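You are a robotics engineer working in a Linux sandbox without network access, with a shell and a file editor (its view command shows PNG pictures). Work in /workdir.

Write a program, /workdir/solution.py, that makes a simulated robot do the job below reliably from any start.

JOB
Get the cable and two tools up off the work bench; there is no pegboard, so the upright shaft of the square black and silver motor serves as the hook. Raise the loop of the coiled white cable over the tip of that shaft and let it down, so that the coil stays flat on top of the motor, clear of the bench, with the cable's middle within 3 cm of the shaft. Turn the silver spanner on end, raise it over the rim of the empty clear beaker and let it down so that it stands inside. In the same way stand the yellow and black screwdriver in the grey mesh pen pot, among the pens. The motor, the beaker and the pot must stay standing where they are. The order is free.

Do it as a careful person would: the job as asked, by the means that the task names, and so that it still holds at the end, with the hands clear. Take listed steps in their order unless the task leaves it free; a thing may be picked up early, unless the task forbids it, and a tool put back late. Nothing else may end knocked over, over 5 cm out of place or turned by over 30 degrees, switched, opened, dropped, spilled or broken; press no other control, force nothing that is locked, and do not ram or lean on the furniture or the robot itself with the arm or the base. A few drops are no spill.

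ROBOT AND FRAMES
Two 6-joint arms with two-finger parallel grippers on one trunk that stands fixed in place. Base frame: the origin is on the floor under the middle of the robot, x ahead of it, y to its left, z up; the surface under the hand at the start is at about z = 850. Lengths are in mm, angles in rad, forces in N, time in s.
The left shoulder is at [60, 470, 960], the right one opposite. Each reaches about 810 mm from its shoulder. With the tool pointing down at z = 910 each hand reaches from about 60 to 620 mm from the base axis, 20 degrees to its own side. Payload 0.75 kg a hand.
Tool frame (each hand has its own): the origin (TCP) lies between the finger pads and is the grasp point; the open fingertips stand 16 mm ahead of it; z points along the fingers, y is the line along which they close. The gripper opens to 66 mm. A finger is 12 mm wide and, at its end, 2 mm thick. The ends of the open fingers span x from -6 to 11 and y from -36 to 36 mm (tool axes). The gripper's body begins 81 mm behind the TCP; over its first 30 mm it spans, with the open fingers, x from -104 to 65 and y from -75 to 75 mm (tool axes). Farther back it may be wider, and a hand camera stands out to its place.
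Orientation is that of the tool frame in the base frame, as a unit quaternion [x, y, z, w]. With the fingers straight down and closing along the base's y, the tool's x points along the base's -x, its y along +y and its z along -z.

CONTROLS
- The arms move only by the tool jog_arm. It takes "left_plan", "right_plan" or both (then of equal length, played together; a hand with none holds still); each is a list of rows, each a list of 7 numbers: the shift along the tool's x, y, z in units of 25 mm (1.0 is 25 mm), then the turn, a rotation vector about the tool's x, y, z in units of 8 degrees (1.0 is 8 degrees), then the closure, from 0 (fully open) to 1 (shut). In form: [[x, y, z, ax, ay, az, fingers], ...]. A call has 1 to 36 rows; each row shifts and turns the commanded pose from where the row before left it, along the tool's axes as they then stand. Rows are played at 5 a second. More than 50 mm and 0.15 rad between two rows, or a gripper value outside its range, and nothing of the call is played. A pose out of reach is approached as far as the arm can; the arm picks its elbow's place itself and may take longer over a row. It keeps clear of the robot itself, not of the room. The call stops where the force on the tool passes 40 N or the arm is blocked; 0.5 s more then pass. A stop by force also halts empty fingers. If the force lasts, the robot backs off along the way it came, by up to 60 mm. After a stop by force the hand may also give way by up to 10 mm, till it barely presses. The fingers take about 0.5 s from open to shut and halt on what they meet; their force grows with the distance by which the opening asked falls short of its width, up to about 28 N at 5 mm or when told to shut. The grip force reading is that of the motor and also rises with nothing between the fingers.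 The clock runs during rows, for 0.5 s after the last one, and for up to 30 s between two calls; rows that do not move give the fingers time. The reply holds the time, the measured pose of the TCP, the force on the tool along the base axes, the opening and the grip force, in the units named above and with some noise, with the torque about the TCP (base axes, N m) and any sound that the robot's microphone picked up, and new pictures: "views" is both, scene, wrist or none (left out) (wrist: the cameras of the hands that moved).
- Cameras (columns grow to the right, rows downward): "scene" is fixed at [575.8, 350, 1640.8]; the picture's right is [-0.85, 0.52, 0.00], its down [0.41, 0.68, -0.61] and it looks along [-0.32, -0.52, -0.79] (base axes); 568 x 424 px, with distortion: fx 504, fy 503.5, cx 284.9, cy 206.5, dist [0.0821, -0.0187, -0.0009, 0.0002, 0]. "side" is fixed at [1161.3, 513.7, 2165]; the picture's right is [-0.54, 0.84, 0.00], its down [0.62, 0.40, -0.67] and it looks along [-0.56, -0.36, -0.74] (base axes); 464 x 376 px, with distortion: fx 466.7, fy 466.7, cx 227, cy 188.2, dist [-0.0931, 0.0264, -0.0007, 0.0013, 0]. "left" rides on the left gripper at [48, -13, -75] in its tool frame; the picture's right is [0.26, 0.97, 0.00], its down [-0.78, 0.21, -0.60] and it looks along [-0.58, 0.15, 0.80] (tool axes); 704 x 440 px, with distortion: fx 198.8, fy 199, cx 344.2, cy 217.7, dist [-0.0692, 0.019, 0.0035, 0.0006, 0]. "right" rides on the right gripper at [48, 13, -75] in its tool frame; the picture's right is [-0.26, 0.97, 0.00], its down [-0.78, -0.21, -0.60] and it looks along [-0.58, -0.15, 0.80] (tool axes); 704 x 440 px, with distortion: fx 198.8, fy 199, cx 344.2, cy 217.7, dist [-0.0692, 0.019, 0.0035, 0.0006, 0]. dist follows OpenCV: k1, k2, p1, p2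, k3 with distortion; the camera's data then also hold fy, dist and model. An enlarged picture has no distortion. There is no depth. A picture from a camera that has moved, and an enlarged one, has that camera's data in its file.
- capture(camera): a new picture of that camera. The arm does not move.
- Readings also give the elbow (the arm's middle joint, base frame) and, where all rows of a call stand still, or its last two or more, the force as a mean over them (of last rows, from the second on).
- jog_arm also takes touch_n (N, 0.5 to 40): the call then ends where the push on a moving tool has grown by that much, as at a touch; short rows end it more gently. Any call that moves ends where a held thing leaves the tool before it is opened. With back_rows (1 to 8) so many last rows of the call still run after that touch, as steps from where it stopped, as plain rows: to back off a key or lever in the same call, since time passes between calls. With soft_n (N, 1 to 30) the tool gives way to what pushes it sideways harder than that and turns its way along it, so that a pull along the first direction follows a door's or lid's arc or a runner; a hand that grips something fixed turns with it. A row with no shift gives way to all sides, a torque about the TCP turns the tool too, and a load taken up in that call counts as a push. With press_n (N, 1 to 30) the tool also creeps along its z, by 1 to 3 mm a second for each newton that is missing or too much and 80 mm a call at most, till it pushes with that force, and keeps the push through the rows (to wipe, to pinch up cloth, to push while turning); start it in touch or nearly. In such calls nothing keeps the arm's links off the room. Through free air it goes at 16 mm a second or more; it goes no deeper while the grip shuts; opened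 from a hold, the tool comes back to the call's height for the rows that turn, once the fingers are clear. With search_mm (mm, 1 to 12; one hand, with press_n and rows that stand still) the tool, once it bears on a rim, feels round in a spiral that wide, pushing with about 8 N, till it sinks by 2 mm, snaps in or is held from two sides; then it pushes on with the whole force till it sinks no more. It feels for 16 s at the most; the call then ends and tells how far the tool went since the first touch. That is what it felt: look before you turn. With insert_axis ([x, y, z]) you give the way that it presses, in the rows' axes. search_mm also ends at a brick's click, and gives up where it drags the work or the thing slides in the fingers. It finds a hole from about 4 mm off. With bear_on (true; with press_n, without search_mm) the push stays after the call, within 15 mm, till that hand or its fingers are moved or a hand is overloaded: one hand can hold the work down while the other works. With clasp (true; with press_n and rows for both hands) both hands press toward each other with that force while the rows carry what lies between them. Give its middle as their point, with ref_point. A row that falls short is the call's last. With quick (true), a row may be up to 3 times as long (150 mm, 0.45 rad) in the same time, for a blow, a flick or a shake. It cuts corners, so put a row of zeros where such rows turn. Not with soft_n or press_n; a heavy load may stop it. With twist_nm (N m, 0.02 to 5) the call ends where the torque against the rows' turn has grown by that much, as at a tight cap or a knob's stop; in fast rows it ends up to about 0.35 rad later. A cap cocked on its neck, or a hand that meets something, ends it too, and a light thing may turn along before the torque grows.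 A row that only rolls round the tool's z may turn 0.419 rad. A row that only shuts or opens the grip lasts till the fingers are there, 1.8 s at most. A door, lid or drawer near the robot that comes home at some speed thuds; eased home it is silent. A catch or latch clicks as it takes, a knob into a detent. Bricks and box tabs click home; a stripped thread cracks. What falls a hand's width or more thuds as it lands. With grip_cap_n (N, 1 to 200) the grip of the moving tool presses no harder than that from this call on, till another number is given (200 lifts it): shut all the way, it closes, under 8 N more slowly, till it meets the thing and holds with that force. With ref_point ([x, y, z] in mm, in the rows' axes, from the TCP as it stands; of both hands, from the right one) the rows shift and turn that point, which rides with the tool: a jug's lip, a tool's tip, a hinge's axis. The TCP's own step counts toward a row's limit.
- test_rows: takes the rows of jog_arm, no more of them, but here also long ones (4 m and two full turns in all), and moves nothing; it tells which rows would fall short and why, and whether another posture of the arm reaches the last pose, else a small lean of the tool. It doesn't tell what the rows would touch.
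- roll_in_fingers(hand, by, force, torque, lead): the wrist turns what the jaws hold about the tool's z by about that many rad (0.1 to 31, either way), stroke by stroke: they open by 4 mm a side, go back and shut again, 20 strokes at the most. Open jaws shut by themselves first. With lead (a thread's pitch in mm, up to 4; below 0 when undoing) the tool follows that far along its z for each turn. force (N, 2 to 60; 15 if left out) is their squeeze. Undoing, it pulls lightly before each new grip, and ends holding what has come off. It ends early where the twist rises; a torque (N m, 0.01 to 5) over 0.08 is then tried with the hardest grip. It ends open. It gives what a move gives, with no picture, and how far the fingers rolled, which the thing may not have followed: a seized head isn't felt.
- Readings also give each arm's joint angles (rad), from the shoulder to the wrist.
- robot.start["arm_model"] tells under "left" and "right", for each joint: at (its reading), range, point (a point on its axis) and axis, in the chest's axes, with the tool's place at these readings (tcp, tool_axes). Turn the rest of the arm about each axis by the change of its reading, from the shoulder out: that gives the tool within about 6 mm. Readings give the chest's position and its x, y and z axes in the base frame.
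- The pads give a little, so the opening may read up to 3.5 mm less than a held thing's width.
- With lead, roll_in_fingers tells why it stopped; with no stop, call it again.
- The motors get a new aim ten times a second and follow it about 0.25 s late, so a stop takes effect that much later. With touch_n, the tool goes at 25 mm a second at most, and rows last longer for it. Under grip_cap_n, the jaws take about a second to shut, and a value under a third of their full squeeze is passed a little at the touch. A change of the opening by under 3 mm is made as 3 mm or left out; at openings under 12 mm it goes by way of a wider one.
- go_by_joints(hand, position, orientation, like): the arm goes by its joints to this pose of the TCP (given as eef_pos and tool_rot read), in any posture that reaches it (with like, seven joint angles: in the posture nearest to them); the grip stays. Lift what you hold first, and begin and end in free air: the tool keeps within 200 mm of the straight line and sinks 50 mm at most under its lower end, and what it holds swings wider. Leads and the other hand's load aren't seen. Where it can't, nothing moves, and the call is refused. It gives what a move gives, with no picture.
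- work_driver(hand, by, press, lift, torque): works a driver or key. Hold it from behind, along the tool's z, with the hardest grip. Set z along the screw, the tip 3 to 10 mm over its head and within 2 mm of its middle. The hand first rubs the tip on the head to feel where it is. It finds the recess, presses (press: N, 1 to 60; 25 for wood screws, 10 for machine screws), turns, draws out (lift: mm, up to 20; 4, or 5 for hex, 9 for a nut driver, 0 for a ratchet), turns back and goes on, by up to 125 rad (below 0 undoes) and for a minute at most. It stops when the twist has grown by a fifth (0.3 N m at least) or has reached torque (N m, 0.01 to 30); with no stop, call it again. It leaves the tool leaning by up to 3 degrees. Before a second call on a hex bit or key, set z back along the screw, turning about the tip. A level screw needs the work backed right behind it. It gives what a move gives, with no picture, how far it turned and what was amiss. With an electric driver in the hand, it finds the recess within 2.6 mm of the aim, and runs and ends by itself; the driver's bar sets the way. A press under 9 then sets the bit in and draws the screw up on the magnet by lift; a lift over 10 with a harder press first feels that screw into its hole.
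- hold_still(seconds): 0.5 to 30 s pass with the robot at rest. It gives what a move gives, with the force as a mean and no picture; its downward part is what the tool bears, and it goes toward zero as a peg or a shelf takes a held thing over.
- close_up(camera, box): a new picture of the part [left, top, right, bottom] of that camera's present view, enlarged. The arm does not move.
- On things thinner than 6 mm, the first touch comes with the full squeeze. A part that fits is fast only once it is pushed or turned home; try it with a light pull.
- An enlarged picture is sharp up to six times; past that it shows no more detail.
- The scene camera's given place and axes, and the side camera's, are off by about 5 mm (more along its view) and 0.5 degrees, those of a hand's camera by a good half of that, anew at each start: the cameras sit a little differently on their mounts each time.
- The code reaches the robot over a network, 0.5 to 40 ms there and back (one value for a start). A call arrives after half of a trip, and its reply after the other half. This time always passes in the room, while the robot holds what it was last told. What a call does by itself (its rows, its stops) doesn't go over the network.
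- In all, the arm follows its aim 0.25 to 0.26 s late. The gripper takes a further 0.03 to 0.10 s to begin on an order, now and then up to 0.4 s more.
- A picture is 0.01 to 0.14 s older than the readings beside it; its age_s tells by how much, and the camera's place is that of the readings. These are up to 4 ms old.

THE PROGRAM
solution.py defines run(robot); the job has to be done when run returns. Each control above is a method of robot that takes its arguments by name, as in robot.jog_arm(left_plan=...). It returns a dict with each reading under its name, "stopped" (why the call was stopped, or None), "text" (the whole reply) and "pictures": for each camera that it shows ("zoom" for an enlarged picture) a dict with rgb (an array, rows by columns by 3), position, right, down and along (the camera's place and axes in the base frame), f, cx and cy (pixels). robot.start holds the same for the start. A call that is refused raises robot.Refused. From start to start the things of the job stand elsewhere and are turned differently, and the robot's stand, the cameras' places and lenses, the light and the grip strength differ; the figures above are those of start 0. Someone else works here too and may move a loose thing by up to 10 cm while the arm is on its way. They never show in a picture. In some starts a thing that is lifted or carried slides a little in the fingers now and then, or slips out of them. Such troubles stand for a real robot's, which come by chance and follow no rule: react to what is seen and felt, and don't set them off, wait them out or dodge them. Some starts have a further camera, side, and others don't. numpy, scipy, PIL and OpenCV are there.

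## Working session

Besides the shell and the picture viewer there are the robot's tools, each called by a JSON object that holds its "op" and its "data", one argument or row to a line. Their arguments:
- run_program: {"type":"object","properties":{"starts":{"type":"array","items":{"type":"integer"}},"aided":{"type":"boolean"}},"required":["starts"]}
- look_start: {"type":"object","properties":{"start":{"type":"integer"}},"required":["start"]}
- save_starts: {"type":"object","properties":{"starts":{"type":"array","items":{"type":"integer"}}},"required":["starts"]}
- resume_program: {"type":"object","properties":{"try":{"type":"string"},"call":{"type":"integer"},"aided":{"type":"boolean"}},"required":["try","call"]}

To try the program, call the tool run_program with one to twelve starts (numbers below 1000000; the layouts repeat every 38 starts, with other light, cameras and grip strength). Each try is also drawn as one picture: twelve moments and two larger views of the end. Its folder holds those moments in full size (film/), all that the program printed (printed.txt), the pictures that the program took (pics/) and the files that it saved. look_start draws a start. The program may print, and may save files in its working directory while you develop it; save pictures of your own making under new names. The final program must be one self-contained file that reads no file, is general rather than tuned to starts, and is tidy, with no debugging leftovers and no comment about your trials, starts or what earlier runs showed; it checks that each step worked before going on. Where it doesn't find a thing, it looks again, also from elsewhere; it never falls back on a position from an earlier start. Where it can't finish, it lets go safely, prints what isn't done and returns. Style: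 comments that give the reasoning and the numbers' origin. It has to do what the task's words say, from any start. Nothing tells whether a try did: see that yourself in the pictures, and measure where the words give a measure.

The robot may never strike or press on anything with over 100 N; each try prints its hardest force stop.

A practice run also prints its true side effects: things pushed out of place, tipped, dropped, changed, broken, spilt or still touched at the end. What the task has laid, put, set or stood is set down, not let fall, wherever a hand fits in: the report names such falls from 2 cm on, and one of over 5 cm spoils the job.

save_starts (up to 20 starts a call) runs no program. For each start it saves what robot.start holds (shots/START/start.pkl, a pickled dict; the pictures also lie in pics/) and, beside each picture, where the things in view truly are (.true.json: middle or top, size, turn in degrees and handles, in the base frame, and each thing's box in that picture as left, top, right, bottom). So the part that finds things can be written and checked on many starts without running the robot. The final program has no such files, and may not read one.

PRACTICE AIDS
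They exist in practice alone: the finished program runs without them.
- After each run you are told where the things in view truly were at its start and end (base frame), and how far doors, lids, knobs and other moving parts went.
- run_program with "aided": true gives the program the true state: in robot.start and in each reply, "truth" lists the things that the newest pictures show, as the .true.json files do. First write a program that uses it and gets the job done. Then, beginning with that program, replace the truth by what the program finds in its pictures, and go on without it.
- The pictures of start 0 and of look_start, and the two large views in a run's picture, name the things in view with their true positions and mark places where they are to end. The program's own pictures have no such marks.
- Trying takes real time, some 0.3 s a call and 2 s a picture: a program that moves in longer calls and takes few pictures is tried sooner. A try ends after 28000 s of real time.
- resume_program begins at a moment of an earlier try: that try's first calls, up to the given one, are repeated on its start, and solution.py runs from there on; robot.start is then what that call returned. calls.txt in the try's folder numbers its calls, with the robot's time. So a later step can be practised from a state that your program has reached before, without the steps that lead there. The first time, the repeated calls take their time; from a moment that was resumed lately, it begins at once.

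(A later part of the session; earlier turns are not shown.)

```bash
cd /workdir/dev; ls; wc -l src/*; cat src/a_geom* src/b_see*
```

```text
aided.py
base0.py
bias.py
cases.py
dbg.py
ed.py
ev.py
evglob.py
exp1.py
exp2.py
fin.py
geo.py
hand.py
hov.py
hv.py
inhand.py
ip.py
lg.py
logger.py
mk.sh
mod.py
only.sh
pens.py
plantest.py
rel.py
rel2.py
rel3.py
rel4.py
rel5.py
sfm.py
sg.py
sg2.py
sg3.py
src
src_old1
src_v11
src_v15
src_v9
sv.py
t1.py
t2.py
t3.py
t4.py
t5.py
t6.py
t7.py
t8.py
tc.py
td.py
tr.py
tune.py
util.py
zv.py
  183 src/a_geom.py
  336 src/b_see.py
  113 src/c_arm.py
  253 src/d_plan.py
  405 src/e_job.py
 1290 total
import itertools
from dataclasses import dataclass

import cv2
import numpy as np
from scipy.spatial import ConvexHull
from scipy.spatial.transform import Rotation

BENCH = 850.0
UP = np.array([0.0, 0.0, 1.0])
RING_R, RING_TUBE, RING_TO_MIDDLE = 30.0, 5.5, 21.5
MOTOR_H, SHAFT_H = 70.0, 94.0
RIM_H, FLOOR = 96.0, 4.0
LENGTH = {"spanner": 172.0, "screwdriver": 204.0}
REST = {"cable": 6.0, "spanner": 4.0, "screwdriver": 15.0}
TARGET = {"cable": "motor", "spanner": "beaker", "screwdriver": "pot"}


def unit(v):
    return v / np.linalg.norm(v, axis=-1, keepdims=True)


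def level(angle):
    return np.array([np.cos(angle), np.sin(angle), 0.0])


def bearing(v):
    return np.arctan2(v[1], v[0])


def rot_y(a):
    c, s = np.cos(a), np.sin(a)
    return np.array([[c, 0, s], [0, 1, 0], [-s, 0, c]])


def rot_z(a):
    c, s = np.cos(a), np.sin(a)
    return np.array([[c, -s, 0], [s, c, 0], [0, 0, 1]])


def turn(vector):
    return Rotation.from_rotvec(vector).as_matrix()


def turn_between(a, b):
    return Rotation.from_matrix(b @ a.T).as_rotvec()


def flat_distance(a, b):
    return np.linalg.norm((a - b)[:2])


@dataclass
class Pose:
    p: np.ndarray
    R: np.ndarray

    def __matmul__(self, other):
        return Pose(self.p + self.R @ other.p, self.R @ other.R)

    def inverse(self):
        return Pose(-self.R.T @ self.p, self.R.T)

    def apply(self, points):
        return self.p + np.asarray(points, float) @ self.R.T

    def shifted(self, by):
        return Pose(self.p + by, self.R)

    def toward(self, other, t):
        return Pose(self.p + t * (other.p - self.p), turn(t * turn_between(self.R, other.R)) @ self.R)


def long_end(name, held):
    return 1 if name == "screwdriver" or held.R[:, 0] @ held.p > 0 else -1


def tool_ends(name, held):
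    return np.outer((1, -1), (long_end(name, held) * LENGTH[name] / 2, 0, 0))


def pivoted(name, held, droop, swing=0.0):
    hinge = np.array([0, 0, 16 - REST[name]])
    R = rot_z(swing) @ rot_y(-np.sign(long_end(name, held) * held.R[0, 0]) * droop)
    return Pose(hinge - R @ hinge, R) @ held


def stride(a, b):
    return max(np.linalg.norm(b.p - a.p), 240 * np.linalg.norm(turn_between(a.R, b.R))) + 1e-6


def pen_rods():
    return [(15.5 * level(a) + FLOOR * UP, 41 * level(a) + 144 * UP, 5) for a in np.radians([0, 120, 240])]


BODY = {
    "cable": [((0, 0, -6), (0, 0, 8), 35), ((35, 12, 0), (88, 12, 0), 7), ((35, -12, 0), (88, -12, 0), 7)],
    "spanner": [((-87, 0, 0), (87, 0, 0), 6), ((-73, 0, -3), (-73, 0, 4), 15), ((77, 0, -3), (77, 0, 5), 11)],
    "screwdriver": [((-102, 0, 0), (6, 0, 0), 17), ((6, 0, 0), (102, 0, 0), 3)],
    "motor": [((0, 0, 0), (0, 0, MOTOR_H), 38), ((0, 0, 0), (0, 0, SHAFT_H), 4)],
    "beaker": [((0, 0, 0), (0, 0, 95), 38)],
    "pot": [((0, 0, 0), (0, 0, 98), 41)] + pen_rods(),
    "stood tool": [((0, 0, 95), (0, 0, 195), 70)],
}


def rods(name, pose):
    return [(pose.apply(a), pose.apply(b), r) for a, b, r in BODY[name]]


def rod_distance(points, rod):
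    a, b, radius = rod
    length = np.linalg.norm(b - a)
    offset = points - (a + b) / 2
    along = offset @ ((b - a) / length)
    radial = np.sqrt(np.maximum((offset ** 2).sum(-1) - along ** 2, 0)) - radius
    axial = np.abs(along) - length / 2
    return np.hypot(np.maximum(radial, 0), np.maximum(axial, 0)) + np.minimum(np.maximum(radial, axial), 0)


def carried_balls(name):
    if name == "cable":
        ring = [(*RING_R * level(a), RING_TUBE) for a in np.arange(12) * np.pi / 6]
        return np.array(ring + [(x, y, 0, 6) for x in (58, 80) for y in (-13, 13)])
    half = LENGTH[name] / 2
    return np.array([(x, 0, 0, (17 if x < 11 else 3) if name == "screwdriver" else 10)
                     for x in np.linspace(-half + 10, half - 4, 12)])


UPPER_ARM, FOREARM, HAND, KINK = 305.9, 300.0, 199.7, 0.1974
JOINT_LOW = np.array([-3.05, -1.81, 0.55, -3.05, 0.2, -3.05])
JOINT_HIGH = np.array([3.05, 1.22, 2.75, 3.05, 2.19, 3.05])


def forward(shoulder, q):
    heading = rot_z(q[0])
    elbow = shoulder + UPPER_ARM * (heading @ rot_y(q[1] + KINK))[:, 2]
    forearm = heading @ rot_y(q[1] + q[2])
    R = forearm @ rot_z(q[3]) @ rot_y(q[4]) @ rot_z(q[5])
    return Pose(elbow + FOREARM * forearm[:, 2] + HAND * R[:, 2], R), elbow


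def inverse(shoulder, pose):
    w = pose.p - HAND * pose.R[:, 2] - shoulder
    bend = np.arccos(np.clip((w @ w - UPPER_ARM ** 2 - FOREARM ** 2) / (2 * UPPER_ARM * FOREARM), -1, 1))
    lift = (np.arctan2(np.hypot(w[0], w[1]), w[2]) - KINK
            - np.arctan2(FOREARM * np.sin(bend), UPPER_ARM + FOREARM * np.cos(bend)))
    M = (rot_z(bearing(w)) @ rot_y(lift + bend + KINK)).T @ pose.R
    return np.array([bearing(w), lift, bend + KINK, np.arctan2(M[1, 2], M[0, 2]),
                     np.arccos(np.clip(M[2, 2], -1, 1)), np.arctan2(M[2, 1], -M[2, 0])])


def joint_room(q):
    return min((q - JOINT_LOW).min(), (JOINT_HIGH - q).min())


def pointing(heading, lean=0.0, flipped=False):
    return rot_z(heading) @ rot_y(np.pi - lean) @ rot_z(np.pi * flipped)


def hand_blocks(side, opening):
    def block(*ends):
        return np.array([[x, y, end[4]] for end in ends for x in end[:2] for y in end[2:4]], float)

    blocks = []
    for sign in (1, -1):
        tip, root = sign * (opening / 2 + np.array([[0, 2], [0, 21]]))
        blocks += [block((-5, 7, *tip, 16), (-29, 31, *root, -50)), block((-29, 31, *root, -50), (-24, 26, *root, -81))]
    y = 13 if side == "right" else -13
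    return blocks + [block((-27, 27, -75, 75, -81), (-27, 27, -75, 75, -106)),
                     block((46, 65, y - 9, y + 9, -73), (27, 65, y - 9, y + 9, -95)),
                     block((-104, -60, -22, 22, -88), (-104, -25, -22, 22, -132)),
                     block((-25, 25, -30, 30, -106), (-25, 25, -30, 30, -220))]


def fill(block, spacing=16):
    corners = block.reshape(2, 2, 2, 3)
    weights = []
    for axis in range(3):
        edge = np.linalg.norm(np.diff(corners, axis=axis), axis=-1).max()
        t = np.linspace(0, 1, int(edge / spacing) + 2)
        weights.append(np.stack([1 - t, t], 1))
    return np.einsum("ai,bj,ck,ijkx->abcx", *weights, corners).reshape(-1, 3)
EDGE, EDGE_ACROSS, LIGHT, SHINE, SHADE, YELLOW, CAP, NEW = range(8)


def silhouette(project, shape, solids):
    mask = np.zeros(shape, np.uint8)
    for points in solids:
        pixels = project(points)
        pixels = pixels[pixels[:, 0] > -1e4]
        if len(pixels) > 2:
            cv2.fillConvexPoly(mask, cv2.convexHull(pixels.round().astype(np.int32)), 1)
    return mask


def disc(radius):
    return cv2.getStructuringElement(cv2.MORPH_ELLIPSE, (2 * round(radius) + 1,) * 2)


class View:
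    def __init__(self, picture, hidden=(), erased=()):
        self.rgb = picture["rgb"]
        self.place = np.array(picture["position"], float)
        self.axes = np.array([picture[key] for key in ("right", "down", "along")], float)
        self.focal = np.array([picture["f"], picture.get("fy", picture["f"])])
        self.centre = np.array([picture["cx"], picture["cy"]])
        self.dist = picture.get("dist", np.zeros(5))
        self.size = np.array(self.rgb.shape[1::-1])
        self.clear = 1 - silhouette(self.project, self.rgb.shape[:2], hidden)
        if len(erased):
            gone = silhouette(self.project, self.rgb.shape[:2], erased)[..., None]
            self.rgb = np.where(gone, cv2.medianBlur(self.rgb, 121), self.rgb)

    def project(self, points):
        seen = (np.asarray(points, float) - self.place) @ self.axes.T
        x, y = np.moveaxis(seen[..., :2] / np.maximum(seen[..., 2:], 1e-3), -1, 0)
        k1, k2, p1, p2, k3 = self.dist
        r2 = x * x + y * y
        gain = 1 + r2 * (k1 + r2 * (k2 + r2 * k3))
        bent = np.stack([x * gain + 2 * p1 * x * y + p2 * (r2 + 2 * x * x),
                         y * gain + 2 * p2 * x * y + p1 * (r2 + 2 * y * y)], -1)
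        limit = 2.2 * ((np.maximum(self.centre, self.size - self.centre) / self.focal) ** 2).sum()
        return np.where((r2 < limit)[..., None], self.centre + self.focal * bent, -1e5)


def blur(image, sigma):
    return cv2.GaussianBlur(image, (0, 0), sigma)


def cues(log, earlier, clear, grain):
    usual = (log[clear] if clear.any() else log[0])[::7]
    bright = edged = blur(log.mean(2), 0.7)
    new = np.zeros_like(bright)
    if earlier is not None:
        change = blur(log - earlier, 0.8)
        change -= cv2.medianBlur(np.clip(128.5 + 200 * change, 0, 255).astype(np.uint8), 61) / np.float32(200) - 0.64
        edged = change.mean(2)
        new = np.clip((np.sqrt((change ** 2).mean(2)) - 0.03) / 0.15, 0, 1)
    gx, gy = (cv2.Sobel(edged, cv2.CV_32F, *order, scale=1 / 8) for order in ((1, 0), (0, 1)))
    xx, yy, xy = (blur(product, 0.9) for product in (gx * gx, gy * gy, gx * gy))
    energy = xx + yy + 0.02 ** 2
    light = np.tanh((bright - np.median(usual.mean(1))) / 0.5)
    shine, shade = (np.tanh(cv2.morphologyEx(bright, hat, disc(4 / grain)) / 0.1)
                    for hat in (cv2.MORPH_TOPHAT, cv2.MORPH_BLACKHAT))
    r, g, b = np.moveaxis(blur(log, 1.0) - np.median(usual - usual.mean(1, keepdims=True), 0), -1, 0)
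    yellow = np.clip((g - b - np.abs(r - g - 0.1) - 0.1) / 0.25, 0, 1)
    cap = np.clip((np.maximum(r - np.maximum(g, b), b - r) - 0.15) / 0.25, 0, 1)
    return (xx - yy) / energy, 2 * xy / energy, light, shine, shade, yellow, cap, new


class Patch:
    def __init__(self, view, centre, radius, earlier=None):
        self.place = view.place
        along = unit(centre - view.place)
        right = unit(np.cross(view.axes[1], along))
        self.axes = np.array([right, np.cross(along, right), along])
        distance = np.linalg.norm(centre - view.place)
        grain = np.clip(distance / view.focal[0], 1.0, 1.8)
        self.focal, self.half = distance / grain, int(radius / grain)
        steps = np.arange(-self.half, self.half + 1) / self.focal
        rays = along + steps[None, :, None] * right + steps[:, None, None] * self.axes[1]

        def resample(source):
            pixels = source.project(source.place + rays).astype(np.float32)
            shrink = source.focal[0] / self.focal
            rgb = blur(source.rgb, 0.4 * shrink) if shrink > 1.3 else source.rgb
            rgb = cv2.remap(rgb, pixels, None, cv2.INTER_LINEAR, borderMode=cv2.BORDER_REPLICATE)
            clear = cv2.erode(cv2.remap(source.clear, pixels, None, cv2.INTER_NEAREST), np.ones((5, 5), np.uint8))
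            return np.log(rgb + np.float32(12)), clear > 0

        self.log, clear = resample(view)
        earlier, was_clear = resample(earlier) if earlier else (None, True)
        clear &= was_clear
        clear[[0, -1]] = clear[:, [0, -1]] = False
        self.clear = clear.astype(np.float32)
        self.cues = np.concatenate([cue * clear for cue in cues(self.log, earlier, clear, grain)]).astype(np.float32)

    def project(self, points):
        seen = (points - self.place) @ self.axes.T
        return (self.half + self.focal * seen[..., :2] / np.maximum(seen[..., 2:], 1)).astype(np.float32)

    def share(self, points):
        return float(cv2.remap(self.clear, self.project(points)[None], None, cv2.INTER_NEAREST).mean())

    def score(self, model, R, places):
        points, tangents = model.points @ R.T, model.tangents @ R.T
        rays = points + places.mean(0) - self.place
        across = unit(np.cross(tangents, rays) + 1e-9)
        points = points + model.offsets[:, None] * across + model.lifts[:, None] * np.cross(tangents, across)
        points, rays, tangents = points @ self.axes.T, rays @ self.axes.T, tangents @ self.axes.T
        run = tangents[:, :2] * rays[:, 2:] - rays[:, :2] * tangents[:, 2:]
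        double = 2 * np.arctan2(run[:, 1], run[:, 0])
        weights = model.weights * np.select([model.cues == EDGE, model.cues == EDGE_ACROSS],
                                            [-np.cos(double), -np.sin(double)], 1)
        origins, points = ((places - self.place) @ self.axes.T).astype(np.float32), points.astype(np.float32)
        scale = np.float32(self.focal) / np.maximum(origins[:, 2:] + points[:, 2], 1)
        u = (origins[:, :1] + points[:, 0]) * scale + self.half
        v = np.clip((origins[:, 1:2] + points[:, 1]) * scale + self.half, 0, 2 * self.half)
        v += (model.cues * (2 * self.half + 1)).astype(np.float32)
        return cv2.remap(self.cues, u, v, cv2.INTER_LINEAR) @ weights.astype(np.float32)


def segment(a, b, count, thick=0):
    points = np.linspace(a, b, count)
    return [(point, unit(points[-1] - points[0]), thick) for point in points]


def axis(low, high, count, thick=0, y=0, z=0):
    return segment((low, y, z), (high, y, z), count, thick)


def circle(centre, radius, count, span=(0, 360)):
    angles = np.radians(span[0] + (np.arange(count) + 0.5) / count * (span[1] - span[0]))
    return [(centre + radius * level(a), level(a + np.pi / 2), 0) for a in angles]


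def square(half, z, count):
    corners = [half * 2 ** 0.5 * level(a) + z * UP for a in np.radians([45, 135, 225, 315, 45])]
    return [spot for a, b in zip(corners, corners[1:]) for spot in segment(a + (b - a) / 6, b + (a - b) / 6, count)]


def pens(low, high, count):
    return [spot for a, b, _ in pen_rods() for spot in segment(a + low * (b - a), a + high * (b - a), count)]


class Model:
    def __init__(self, period, *parts):
        rows, self.marks = [], []
        for spots, *marks in parts:
            for cue, offset, weight in marks:
                self.marks.append((cue, offset, weight))
                sides = {-offset, offset}
                channels = (EDGE, EDGE_ACROSS) if cue == EDGE else (cue,)
                rows += [(*point, *tangent, side, max(thick ** 2 - side ** 2, 0) ** 0.5, channel,
                          weight / len(spots) / len(sides), len(self.marks) - 1)
                         for (point, tangent, thick), side, channel in itertools.product(spots, sides, channels)]
        table = np.array(rows)
        self.points, self.tangents = table[:, :3], table[:, 3:6]
        self.offsets, self.lifts, self.cues = table[:, 6], table[:, 7], table[:, 8].astype(int)
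        counted = (self.cues != EDGE_ACROSS) & (table[:, 9] > 0)
        self.weights = table[:, 9] / table[counted, 9].sum()
        self.part = table[:, 10].astype(int)
        self.outline = self.points[counted]
        self.reach = np.hypot(*self.outline[:, :2].T).max()
        self.period = np.radians(period)


def handle(x):
    return [(axis(x - 93, x - 87, 2, 14), (YELLOW, 6, 2), (YELLOW, 24, -2)),
            (axis(x - 74, x - 28, 3, 15), (YELLOW, 0, -2.5)),
            (axis(x - 16, x, 2, 13), (YELLOW, 7, 3), (YELLOW, 21, -2)),
            (axis(x - 112, x + 16, 2), (YELLOW, 0, -1.5))]


MODELS = {
    "cable": Model(
        360,
        (circle((0, 0, 0), RING_R, 14, (-70, 250)), (EDGE, RING_TUBE, 3), (LIGHT, 0, 4), (LIGHT, 10, -4)),
        (axis(57, 71, 2, y=12.5) + axis(57, 71, 2, y=-12.5), (EDGE, 6, 1.2), (LIGHT, 0, 1.8), (LIGHT, 12, -1))),
    "spanner": Model(
        360,
        (segment((-52, 7.5, 0), (60, 5.2, 0), 7) + segment((-52, -7.5, 0), (60, -5.2, 0), 7), (EDGE, 0, 2)),
        (axis(-52, 60, 6), (LIGHT, 2, 1.5), (SHINE, 3, 1), (LIGHT, 11, -0.7), (EDGE, 19, -0.5), (YELLOW, 0, -2)),
        (axis(-115, -97, 2) + axis(97, 115, 2), (EDGE, 5, -0.7)),
        (circle((75.5, 0, 1), 8.5, 8, (-140, 140)), (EDGE, 0, 2), (SHINE, 0, 0.3)),
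        (circle((75.5, 0, 1), 2, 2), (SHINE, 0, -0.4), (SHADE, 0, 1)),
        (circle((-72, 0, 0), 12.5, 3, (50, 145)) + circle((-72, 0, 0), 12.5, 3, (-145, -50)),
         (EDGE, 0, 0.7), (SHINE, 0, 1.2), (LIGHT, 0, 0.3))),
    "spanner on edge": Model(
        360,
        (segment((-48, 0, 16), (58, 0, 13), 9), (SHINE, 0, 3), (LIGHT, 0, 3), (LIGHT, 7, -2.5), (EDGE, 2, 2), (YELLOW, 0, -2)),
        (axis(-76, -64, 2, z=22) + axis(71, 79, 2, z=17), (SHINE, 1, 1.5), (LIGHT, 0, 0.5), (EDGE, 4, 1)),
        (axis(-110, -93, 3, z=14) + axis(93, 110, 3, z=14), (EDGE, 2, -1), (SHINE, 0, -1))),
    "screwdriver": Model(
        360,
        *handle(0),
        (axis(-75, -30, 4, 15), (LIGHT, 6, -0.5)),
        (axis(-85, -35, 4), (EDGE, 16.5, 0.8)),
        (axis(14, 82, 7), (EDGE, 2, 2.4), (SHINE, 0, 1.8))),
    "motor": Model(
        90,
        (square(27, MOTOR_H - 1, 3), (EDGE, 0, 4)),
        (square(21, MOTOR_H, 2), (LIGHT, 0, 3)),
        (square(34, MOTOR_H - 4, 2), (LIGHT, 0, -2)),
        (square(27, 3, 2), (EDGE, 0, 1.5)),
        (square(24, 35, 2), (LIGHT, 0, -1)),
        (segment((0, 0, MOTOR_H + 5), (0, 0, SHAFT_H - 4), 2), (EDGE, 3.5, 1.3), (SHADE, 3, 0.7))),
    "beaker": Model(
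        0,
        (circle((0, 0, 95), 34, 24), (EDGE, 0, 2.5), (SHADE, 0, 5), (SHADE, 4, -2.5), (SHINE, 0, -1)),
        (circle((0, 0, 2), 32, 12), (EDGE, 0, 1.2)),
        (segment((0, 0, 15), (0, 0, 80), 5), (EDGE, 32.5, 1.7), (SHADE, 32.5, 0.5))),
    "pot": Model(
        120,
        (circle((0, 0, 97), 39, 20), (EDGE, 0, 3), (SHINE, 0, 4), (SHINE, 4.5, -1.5)),
        (circle((0, 0, 3), 39, 12), (EDGE, 0, 2.5)),
        (pens(0.8, 0.95, 2), (CAP, 0, 3), (CAP, 10, -2), (EDGE, 4, 1.5), (LIGHT, 0, -1.5)),
        (pens(0.25, 0.65, 3), (EDGE, 3, 1.5), (LIGHT, 0, 1))),
}


RAISED = {
    "cable": MODELS["cable"],
    "spanner": Model(
        360,
        (segment((-52, 7, 0), (60, 5.2, 0), 7) + segment((-52, -7, 0), (60, -5.2, 0), 7), (EDGE, 1, 3)),
        (axis(-52, 60, 10), (NEW, 0, 4), (NEW, 13, -3)),
        (circle((75.5, 0, 1), 8.5, 8), (NEW, 0, 1.5)),
        (circle((-72, 0, 0), 11.5, 3, (50, 145)) + circle((-72, 0, 0), 11.5, 3, (-145, -50)), (NEW, 0, 1.5)),
        (axis(-114, -98, 3) + axis(98, 114, 3), (NEW, 0, -2), (NEW, 8, -2))),
    "screwdriver": Model(
        360,
        *handle(-6),
        (axis(22, 96, 8), (EDGE, 2, 2.5), (NEW, 0, 2.5), (NEW, 8, -2), (YELLOW, 0, -2)),
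        (axis(95, 100, 2), (NEW, 0, 1)),
        (axis(106, 116, 3), (NEW, 0, -1))),
}
STOOD = {
    "spanner": Model(
        360,
        (axis(-55, -25, 5), (NEW, 0, 4), (NEW, 15, -3), (EDGE, 5, 2)),
        (axis(-80, -62, 4), (NEW, 5, 4), (NEW, 22, -3)),
        (axis(-15, 60, 6), (NEW, 0, 2), (EDGE, 5, 1)),
        (axis(-114, -98, 3), (NEW, 0, -2))),
    "screwdriver": Model(
        360,
        (axis(-95, -87, 2, 14), (YELLOW, 7, 3), (YELLOW, 26, -2)),
        (axis(-16, 0, 2, 13), (YELLOW, 6, 2)),
        (axis(-78, -24, 5), (NEW, 8, 2), (NEW, 25, -1.5), (EDGE, 16, 1))),
}


def grid(spans, steps):
    axes = [np.arange(-int(span / step), int(span / step) + 1) * step for span, step in zip(spans, steps)]
    return np.stack(np.meshgrid(*axes, indexing="ij"), -1).reshape(-1, len(axes))


def fit(patches, model, pose, shift, twist, step=3.0, doubt=0.02):
    spans = np.array([*shift, *twist], float)
    steps = step * np.array([1, 1, 1, *[1 / model.reach] * 3])
    best, window = np.zeros(6), spans
    for _ in range(3):
        moves, turns = best[:3] + grid(window[:3], steps[:3]), best[3:] + grid(window[3:], steps[3:])
        scores = np.array([sum(patch.score(model, R, pose.p + moves) for patch in patches) for R in turn(turns) @ pose.R])
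        away = ((moves / (spans[:3] + 1e-9)) ** 2).sum(1) + ((turns / (spans[3:] + 1e-9)) ** 2).sum(1)[:, None]
        k, n = np.unravel_index(np.argmax(scores - doubt * away), scores.shape)
        best = np.concatenate([moves[n], turns[k]])
        window, steps = 1.01 * steps * (spans > 0), steps / 2
    return float(scores[k, n]), Pose(pose.p + best[:3], turn(best[3:]) @ pose.R)


def search(patch, model, centre, spans, count=8):
    found = []
    step = 6.0 / model.reach
    yaws = np.linspace(0, model.period, int(model.period / step) + 1, endpoint=False)
    tiles = np.ceil(np.array(spans) / 72).astype(int)
    half = np.array(spans) / tiles
    for i, j in np.ndindex(*tiles):
        places = centre + (*((2 * np.array([i, j]) + 1 - tiles) * half), 0) + grid((*(half + 2), 0), (4, 4, 1))
        if patch.share(places[::37]) == 0:
            continue
        scores = np.array([patch.score(model, rot_z(yaw), places) for yaw in yaws])
        best, turned = scores.max(0), scores.argmax(0)
        for _ in range(3):
            n = best.argmax()
            found.append((best[n], Pose(places[n], rot_z(yaws[turned[n]]))))
            best[np.linalg.norm(places - places[n], axis=1) < 12] = -1
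    found.sort(key=lambda item: -item[0])
    twist = (0, 0, step if model.period else 0)
    return sorted((fit([patch], model, pose, (4, 4, 0), twist, 2.0, 0) for _, pose in found[:count]), key=lambda item: -item[0])


def share(patch, model, pose):
    return patch.share(pose.apply(model.outline))


def find_hand(patches, tcp, solids, height):
    moves = grid((48, 48, height), (2, 2, 4))
    scores = -0.05 * ((moves / (48, 48, 20)) ** 2).sum(1)
    for patch in patches:
        hand, whole = (silhouette(patch.project, patch.clear.shape, part) for part in (solids[:5], solids))
        fringe = cv2.dilate(hand, disc(9)) > whole
        template = (hand / max(hand.sum(), 1) - fringe / max(fringe.sum(), 1)).astype(np.float32)
        new = np.split(patch.cues, 8)[NEW] - patch.clear / 2
        match = cv2.matchTemplate(np.pad(new, 80), template, cv2.TM_CCORR)
        scores += cv2.remap(match, 80 + patch.project(tcp + moves)[None] - patch.project(tcp), None, cv2.INTER_LINEAR)[0]
    return scores.max() / len(patches), moves[scores.argmax()]


def find_held(patches, name, tool, held, resting):
    model = (STOOD if resting and name == "screwdriver" else RAISED)[name]
    doubt = 0.8 if resting else 0.2
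    height = 6 * (len(patches) > 1 and not resting)
    found = []
    moves = grid((20, 8, 8), (5, 4, 4))
    away = 0.02 * ((moves / (20, 8, 8)) ** 2).sum(1)
    for droop, swing in itertools.product(np.radians(np.arange(-72, 73, 4)), np.radians([-6, -3, 0, 3, 6])):
        slipped = pivoted(name, held, droop, swing)
        if long_end(name, held) * slipped.R[2, 0] > -0.6:
            pose = tool @ slipped
            places = pose.p + np.outer(moves[:, 0], pose.R[:, 0]) + moves[:, [1, 2, 0]] * (1, 1, 0)
            scores = sum(patch.score(model, pose.R, places) for patch in patches) - away - doubt * abs(droop)
            found.append((scores.max(), Pose(places[scores.argmax()], pose.R)))
    return fit(patches, model, max(found, key=lambda item: item[0])[1], (5, 5, height), (0.06, 0.06, 0.06))


def find_stood(patches, name, foot):
    found = []
    feet = grid((36, 36, 0), (4, 4, 1))
    for heading, lean in np.radians(list(itertools.product(range(0, 360, 10), range(5, 46, 5)))):
        R = rot_z(heading) @ rot_y(lean + np.pi / 2)
        lifted = max(92 - 72 / np.tan(lean), 0)
        at_rim = feet + (92 - lifted) * np.tan(lean) * level(heading)
        inside = np.maximum(np.linalg.norm(feet, axis=1), np.linalg.norm(at_rim, axis=1)) < 41
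        places = foot + feet[inside] + lifted * UP - LENGTH[name] / 2 * R[:, 0]
        scores = sum(patch.score(STOOD[name], R, places) for patch in patches)
        found.append((scores.max(), Pose(places[scores.argmax()], R)))
    return fit(patches, STOOD[name], max(found, key=lambda item: item[0])[1], (4, 4, 4), (0.06, 0.06, 0))
```

```bash
cd /workdir/dev; cat src/c_arm* src/d_plan*
```

```text
class Setback(Exception):
    pass


OPEN = 66.0
OVERSHOOT = 28.0
HELD_WIDTH = {"cable": (6, 16), "spanner": (2, 21), "screwdriver": (22, 38)}


class Arm:
    def __init__(self, robot, side):
        self.robot, self.side = robot, side
        sign = 1 if side == "left" else -1
        start = robot.start
        self.shoulder = np.array(start["chest position"]) + start["arm_model"][side]["point"][1]
        self.parked = Pose(np.array([190.0, 300 * sign, BENCH + 280]), pointing(-0.9 * sign))
        self.offset = np.zeros(3)
        self.closure = 0.0
        self.shapes = {}
        self.read(start)
        self.aim = self.pose

    def read(self, reply):
        self.pose = Pose(reply[self.side + "_eef_pos"] + self.offset,
                         Rotation.from_quat(reply[self.side + "_tool_rot"]).as_matrix())
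        self.opening = reply[self.side + "_gripper_width"]

    def correct(self, by):
        by = np.clip(self.offset + by, -60, 60) - self.offset
        self.offset, self.shoulder = self.offset + by, self.shoulder + by
        self.pose, self.aim = self.pose.shifted(by), self.aim.shifted(by)

    def joints(self, pose):
        return inverse(self.shoulder, pose)

    def slack(self, pose):
        return joint_room(self.joints(pose))

    def shape(self, opening):
        key = round(opening / 4)
        if key not in self.shapes:
            blocks = [fill(b) for b in hand_blocks(self.side, 4 * key)]
            self.shapes[key] = np.concatenate(blocks[:4]), np.concatenate(blocks[4:])
        return self.shapes[key]

    def solids(self):
        elbow = forward(self.shoulder, self.joints(self.pose))[1]
        cube = 35 * np.array(list(itertools.product((-1, 1), repeat=3)))
        links = [np.concatenate([elbow + cube, end + cube]) for end in (self.shoulder, self.pose.apply((0, 0, -HAND)))]
        return [self.pose.apply(fill(block)) for block in hand_blocks(self.side, self.opening)] + links

    def holds(self):
        return self.closure == 1 and self.opening > 1

    def play(self, poses, closures=None, **options):
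        rows, last = [], self.aim
        for pose, closure in zip(poses, closures or [self.closure] * len(poses)):
            step = last.inverse() @ pose
            rows.append([*(step.p / 25).tolist(), *(np.degrees(turn_between(np.eye(3), step.R)) / 8).tolist(), closure])
            last = pose
        self.closure = rows[-1][6]
        for first in range(0, len(rows), 36):
            reply = self.robot.jog_arm(**{self.side + "_plan": rows[first:first + 36]}, views="none", **options)
            self.read(reply)
            if reply["stopped"]:
                self.aim = self.pose
                raise Setback(f"the {self.side} arm was {reply['stopped']}")
        self.aim = Pose(self.pose.p, last.R)

    def glide(self, poses, speed):
        sag = self.aim.R @ self.pose.R.T
        poses = [self.aim] + [Pose(pose.p, sag @ pose.R) for pose in poses]
        cost = np.cumsum([0] + [stride(a, b) for a, b in zip(poses, poses[1:])])
        count = int(1.5 * cost[-1] / speed) + 1
        t = np.arange(1, count + 1) / count
        places = np.interp((3 * t ** 2 - 2 * t ** 3) * cost[-1], cost, np.arange(len(poses)))
        first = np.minimum(places.astype(int), len(poses) - 2)
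        self.play([poses[i].toward(poses[i + 1], s - i) for i, s in zip(first, places)])

    def move(self, pose, speed=18.0):
        self.glide([pose], speed)
        self.settle(pose)

    def settle(self, pose):
        for _ in range(3):
            if flat_distance(pose.p, self.pose.p) < 2.5 and abs(pose.p[2] - self.pose.p[2]) < 8:
                break
            self.glide([pose], 18.0)

    def set_fingers(self, opening):
        self.play([self.aim.shifted(lift * UP) for lift in (5, 10, 15)], [1 - opening / OPEN] * 3)

    def press(self, rows, closure, slope=UP):
        self.play([self.aim] * rows, [closure] * rows, press_n=3, insert_axis=(-unit(slope) @ self.aim.R).tolist())

    def shut(self):
        try:
            self.press(6, 1.0)
        except Setback:
            self.play([self.aim] * 5, [1.0] * 5)

    def lower(self, pose, slope=UP):
        for stroke in range(12):
            height = self.pose.p[2]
            rows = int(np.clip((height - pose.p[2]) / 1.5 + 4, 6, 16))
            self.press(rows, self.closure, slope)
            short = self.pose.p[2] - pose.p[2]
            if stroke and height - self.pose.p[2] < 0.2 * rows or short < -OVERSHOOT:
                break
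            on_line = pose.shifted(short * slope)
            if short > 20 and flat_distance(self.pose.p, on_line.p) > 4:
                self.glide([on_line], 18)
        return short
CLUTTER_TOP = BENCH + 80
ABOVE_ALL = BENCH + 160
SAFE_GAP = 8.0
GOOD_GAP = 30.0
WIDE_GAP = 50.0
GRIP_OPENING = {"cable": 34.0, "spanner": 42.0, "screwdriver": 62.0}
GRIP_SPOTS = {"spanner": {-36: 0, 40: 0.5, -46: 1.5, 52: 2, -22: 2, 24: 2.5}, "screwdriver": {-70: 0, -58: 0.5, -46: 2}}
LET_GO = {"cable": 20.0, "spanner": 40.0, "screwdriver": 64.0}


class Room:
    def __init__(self, things, stood, arms, arm, without=()):
        self.arm, self.things = arm, things
        self.rods = [rod for name, pose in things.items() if name not in without for rod in rods(name, pose)]
        self.rods += [rod for name in stood for rod in rods("stood tool", things[name])]
        self.rods.append((np.zeros(3), 2000 * UP, 40))
        for other in arms:
            self.rods.append((other.shoulder - 130 * UP, other.shoulder + 40 * UP, 85))
            if other is not arm:
                tool = other.pose
                wrist = tool.apply((0, 0, -HAND))
                elbow = forward(other.shoulder, other.joints(tool))[1]
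                self.rods += [(tool.apply((0, 0, 16)), tool.apply((0, 0, -81)), 70),
                              (tool.apply((-15, 0, -75)), tool.apply((-15, 0, -135)), 110),
                              (tool.p, wrist, 50), (wrist, elbow, 50), (elbow, other.shoulder, 50)]
        self.bounds = [(np.minimum(a, b) - r, np.maximum(a, b) + r) for a, b, r in self.rods]
        corners = [pose.p[:2] for pose in things.values()] + [a.shoulder[:2] for a in arms]
        self.sides = ConvexHull(corners + [(-100, 0)]).equations

    def over_clutter(self, points):
        inside = 45 - (points[:, :2] @ self.sides[:, :2].T + self.sides[:, 2]).max(1)
        return np.maximum(np.maximum(inside, points[:, 2] - CLUTTER_TOP), SAFE_GAP).min()

    def limbs(self, tool, opening):
        fingers, body = (tool.apply(points) for points in self.arm.shape(opening))
        elbow = forward(self.arm.shoulder, self.arm.joints(tool))[1]
        return fingers, body, np.linspace(tool.apply((0, 0, -HAND)), elbow, 8)

    def ball_gap(self, points, radii):
        low, high = points.min(0) - 35 - WIDE_GAP, points.max(0) + 35 + WIDE_GAP
        near = [rod for rod, (a, b) in zip(self.rods, self.bounds) if (a < high).all() and (b > low).all()]
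        return min([WIDE_GAP] + [(rod_distance(points, rod) - radii).min() for rod in near])

    def gap(self, tool, opening, load=None):
        fingers, body, forearm = self.limbs(tool, opening)
        gaps = [body[:, 2].min() - BENCH, self.over_clutter(body),
                self.ball_gap(np.concatenate([fingers, body]), 0), self.ball_gap(forearm, 35)]
        if load is not None:
            gaps.append(self.ball_gap(tool.apply(load[:, :3]), load[:, 3]))
        return min(gaps)

    def way(self, goal, opening, load=None, swayed=None):
        arm = self.arm
        swayed = np.array([(0.0, 0, 16, 0)]) if swayed is None else swayed
        least = min(SAFE_GAP, min(self.gap(pose, opening, load) for pose in (arm.pose, goal)) - 3)
        q0, q1 = arm.joints(arm.pose), arm.joints(goal)
        t = np.linspace(0, 1, int(np.abs(q1 - q0).max() / 0.07) + 8)[1:-1]
        best, limit = None, np.inf
        for arch, wrist_lead in itertools.product((0, 0.1, 0.2, 0.35, 0.5, 0.7), (0, 0.9, -0.9)):
            path = q0 + np.outer(t, q1 - q0)
            path[:, 1] -= arch * np.sin(np.pi * t) ** 0.6
            path[:, 3:] += np.outer(wrist_lead * t * (1 - t), (q1 - q0)[3:])
            poses = [forward(arm.shoulder, q)[0] for q in path] + [goal]
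            cost = 0
            for before, pose in zip([arm.pose] + poses, poses):
                gap, balls = self.gap(pose, opening, load), pose.apply(swayed[:, :3])
                risk = (2 * ((WIDE_GAP - min(gap, self.ball_gap(balls, swayed[:, 3]) + 10)) / 20) ** 3
                        + (max(ABOVE_ALL - balls[:, 2].min(), 0) / 40) ** 2)
                cost += np.inf if gap < least else (0.5 + risk) * stride(before, pose)
                if cost >= limit:
                    break
            else:
                best, limit = poses, cost
        if best is None:
            raise Setback("there is no free way for the arm")
        return best

    def clear_share(self, tool, camera, points):
        fingers, body, forearm = self.limbs(tool, 20)
        solid = np.concatenate([fingers, body, forearm]) - camera
        radii = np.repeat([5, 12, 40], [len(fingers), len(body), len(forearm)])[:, None]
        along = solid @ unit(points - camera).T
        aside = (solid ** 2).sum(1)[:, None] - along ** 2
        hidden = ((aside < radii ** 2) & (along < np.linalg.norm(points - camera, axis=1))).any(0)
        return 1 - hidden.mean()


def raised(arm, pose, most):
    for lift in np.arange(most, 0, -10.0):
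        if arm.slack(pose.shifted(lift * UP)) > 0.06:
            return pose.shifted(lift * UP)
    return pose


def lookout(arm, R, spot):
    for height, inward in itertools.product((ABOVE_ALL, ABOVE_ALL - 30, ABOVE_ALL - 60), range(0, 81, 20)):
        back = (height - spot[2]) / -R[2, 2] + 16
        pose = Pose(spot - back * R[:, 2] + inward * unit((arm.shoulder - spot) * (1, 1, 0)), R)
        if arm.slack(pose) > 0.06:
            return pose
    raise Setback("the hand cannot get a view of it")


def shortfall(gap):
    return np.inf if gap < 0 else (max(GOOD_GAP - gap, 0) / 10) ** 2 + max(SAFE_GAP - gap, 0)


def strain(arm, poses):
    slack = min(arm.slack(pose) for pose in poses)
    return np.inf if slack < 0.02 else 30 * max(0.4 - slack, 0) ** 2 + 100 * max(0.16 - slack, 0)


def grasps(name):
    half = GRIP_OPENING[name] / 2 + 2
    tips = np.array([(x, y, 16) for x in (-5, 7) for y in (-half, half)])

    def grasp(spot, heading, lean, flipped, roll=0.0):
        R = turn(roll * level(heading)) @ pointing(heading, lean, flipped)
        depth = (REST[name] + (tips @ R[2]).min() - R[2, 0]) / R[2, 2]
        return Pose(spot - R @ (1, 0, depth), R)

    if name == "cable":
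        angles, leans = np.radians(np.arange(60, 301, 20)), np.radians([0, 12, 24, 32, 38])
        for angle, side, lean in itertools.product(angles, (1, -1), leans):
            cost = 2 * lean + 0.8 * (abs(angle - np.pi) - 0.9) ** 2
            yield cost, grasp(RING_R * level(angle), angle + side * np.pi / 2, lean, False)
        return
    rolls = np.radians([0, 10, -10, 18, -18] if name == "screwdriver" else [0])
    leans = np.radians([-20, -10, 0, 10, 20, 30])
    for (spot, cost), roll, lean, flipped in itertools.product(GRIP_SPOTS[name].items(), rolls, leans, (True, False)):
        cost += 4 * abs(lean) + 7 * abs(roll) + 0.7 * (not flipped)
        yield cost, grasp(np.array([spot, 0, 0]), np.pi * (spot > 0), lean, flipped, roll)


def in_hand(name, grip):
    return grip.inverse() @ Pose(-3.5 * UP, rot_y(0.08)) if name == "screwdriver" else grip.inverse()


HOVER = {"cable": 48.0, "spanner": 130.0, "screwdriver": 158.0}


@dataclass
class Placing:
    cost: float
    above: Pose
    down: Pose
    eased: Pose
    away: Pose

    @property
    def slope(self):
        step = self.above.p - self.down.p
        return step / step[2]


def stances(name, heading, target):
    if name == "spanner":
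        for cost, lean in ((0, 12), (0.5, 18)):
            yield cost, heading, np.radians(lean), -3 * level(heading), UP
        return
    for pen, side in itertools.product((0, 120, 240), (1, -1)):
        toward = bearing(target.R[:, 0]) + np.radians(pen + 35 * side)
        foot = -25 * level(toward) + 12 * side * level(toward + np.pi / 2)
        yield 6 * np.cos(toward - heading) ** 2, toward, np.radians(20), foot, UP + 0.2 * level(toward)


def placings(name, held, target):
    headings = np.radians(np.arange(0, 360, 15))
    if name == "cable":
        for yaw in headings:
            flat = rot_z(yaw) @ (np.eye(3) if held.R[2, 2] < 0 else np.diag([1.0, -1, -1]))
            off_finger = unit((flat @ held.R.T @ held.p) * (1, 1, 0))
            ring = Pose(target.p + (MOTOR_H + REST[name]) * UP - 8 * level(yaw) - 2 * off_finger, flat)
            down = ring @ held.inverse()
            yield Placing(0, down.shifted(HOVER[name] * UP), down, down, down.shifted(40 * UP))
        return
    tip, top = pivoted(name, held, 0.04).apply(tool_ends(name, held))
    along = unit(tip - top)
    across = unit(np.cross((0, 0, 1), along))
    frame = np.stack([along, across, np.cross(along, across)])
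    for heading in headings:
        for cost, toward, lean, foot, slope in stances(name, heading, target):
            way = -np.cos(lean) * UP - np.sin(lean) * level(toward)
            side = unit(np.cross(level(heading), way))
            R = np.stack([way, side, np.cross(way, side)], 1) @ frame
            down = Pose(target.p + FLOOR * UP + foot - R @ tip, R)
            eased = down.shifted(22 * (name == "screwdriver") * level(toward))
            yield Placing(cost, down.shifted(HOVER[name] * slope), down, eased, eased.shifted(-40 * R[:, 2] + 10 * UP))


def load_balls(name, held):
    balls = carried_balls(name)
    return np.column_stack([held.apply(balls[:, :3]), balls[:, 3]])


def best_placing(room, cameras, name, held, target, start, habit=0.15, limit=np.inf, shun=()):
    arm, options = room.arm, []
    q0 = arm.joints(start)
    for placing in placings(name, held, target):
        q = arm.joints(placing.above)
        if joint_room(q) > 0.02:
            placing.cost += strain(arm, [placing.above, placing.down, placing.away]) + habit * np.abs(q - q0)[3:].sum()
            placing.cost += 20 * sum(np.linalg.norm(turn_between(R, placing.above.R)) < 0.45 for R in shun)
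            options.append(placing)
    load = load_balls(name, held)
    mouth = target.apply([(*32 * level(a)[:2], 85) for a in np.arange(8) * np.pi / 4])
    best = None
    for placing in sorted(options, key=lambda option: option.cost):
        if placing.cost >= limit:
            break
        if name == "cable":
            plugs = placing.down.apply(load[-4:, :3])
            under = plugs * (1, 1, 0) + (BENCH + 10) * UP
            crowding = min([np.inf] + [rod_distance(under, rod).min() for other, pose in room.things.items()
                                       if other not in ("cable", "motor") for rod in rods(other, pose)])
            placing.cost += (max(80 - crowding, 0) / 30) ** 2
            gap = min(room.gap(placing.above, LET_GO[name]) + 12, room.over_clutter(plugs) + 8, crowding)
        else:
            gap = min(room.gap(placing.down, LET_GO[name]), room.gap(placing.away, LET_GO[name]) + 8)
        placing.cost += shortfall(gap)
        if placing.cost >= limit:
            continue
        shares = [min(room.clear_share(placing.above, camera, points) for points in (placing.above.apply(load[:, :3]), mouth))
                  for camera in cameras]
        placing.cost += 8 * (1 - max(shares)) ** 2 + 2 * (1 - min(shares)) ** 2
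        if name in LENGTH:
            sideways = np.abs(unit(np.array(cameras) - placing.above.p) @ placing.above.R[:, 1])
            placing.cost += 10 * max(0.3 - (shares * sideways).max(), 0)
        if placing.cost < limit:
            best, limit = placing, placing.cost
    return best


def best_grasp(rooms, cameras, name, thing, target, tried, habit=0.0):
    options = []
    for room in rooms:
        for cost, grip in grasps(name):
            tool = thing @ grip
            cost += strain(room.arm, [tool, tool.shifted(60 * UP)])
            cost += sum(side == room.arm.side and np.allclose(grip.R, old.R) for side, old in tried)
            options.append((cost + habit * np.linalg.norm(turn_between(room.arm.pose.R, tool.R)), room, grip))
    best, limit = None, np.inf
    for cost, room, grip in sorted(options, key=lambda option: option[0]):
        if cost >= limit:
            break
        tool = thing @ grip
        cost += shortfall(min(room.gap(tool.shifted(lift * UP), GRIP_OPENING[name]) for lift in (0, 70)))
        placing = cost < limit and best_placing(room, cameras, name, in_hand(name, grip), target, tool, limit=limit - cost)
        if placing:
            best, limit = (room.arm, grip), cost + placing.cost
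    if best is None:
        raise Setback("no hand can take it from where it lies")
    return best
```

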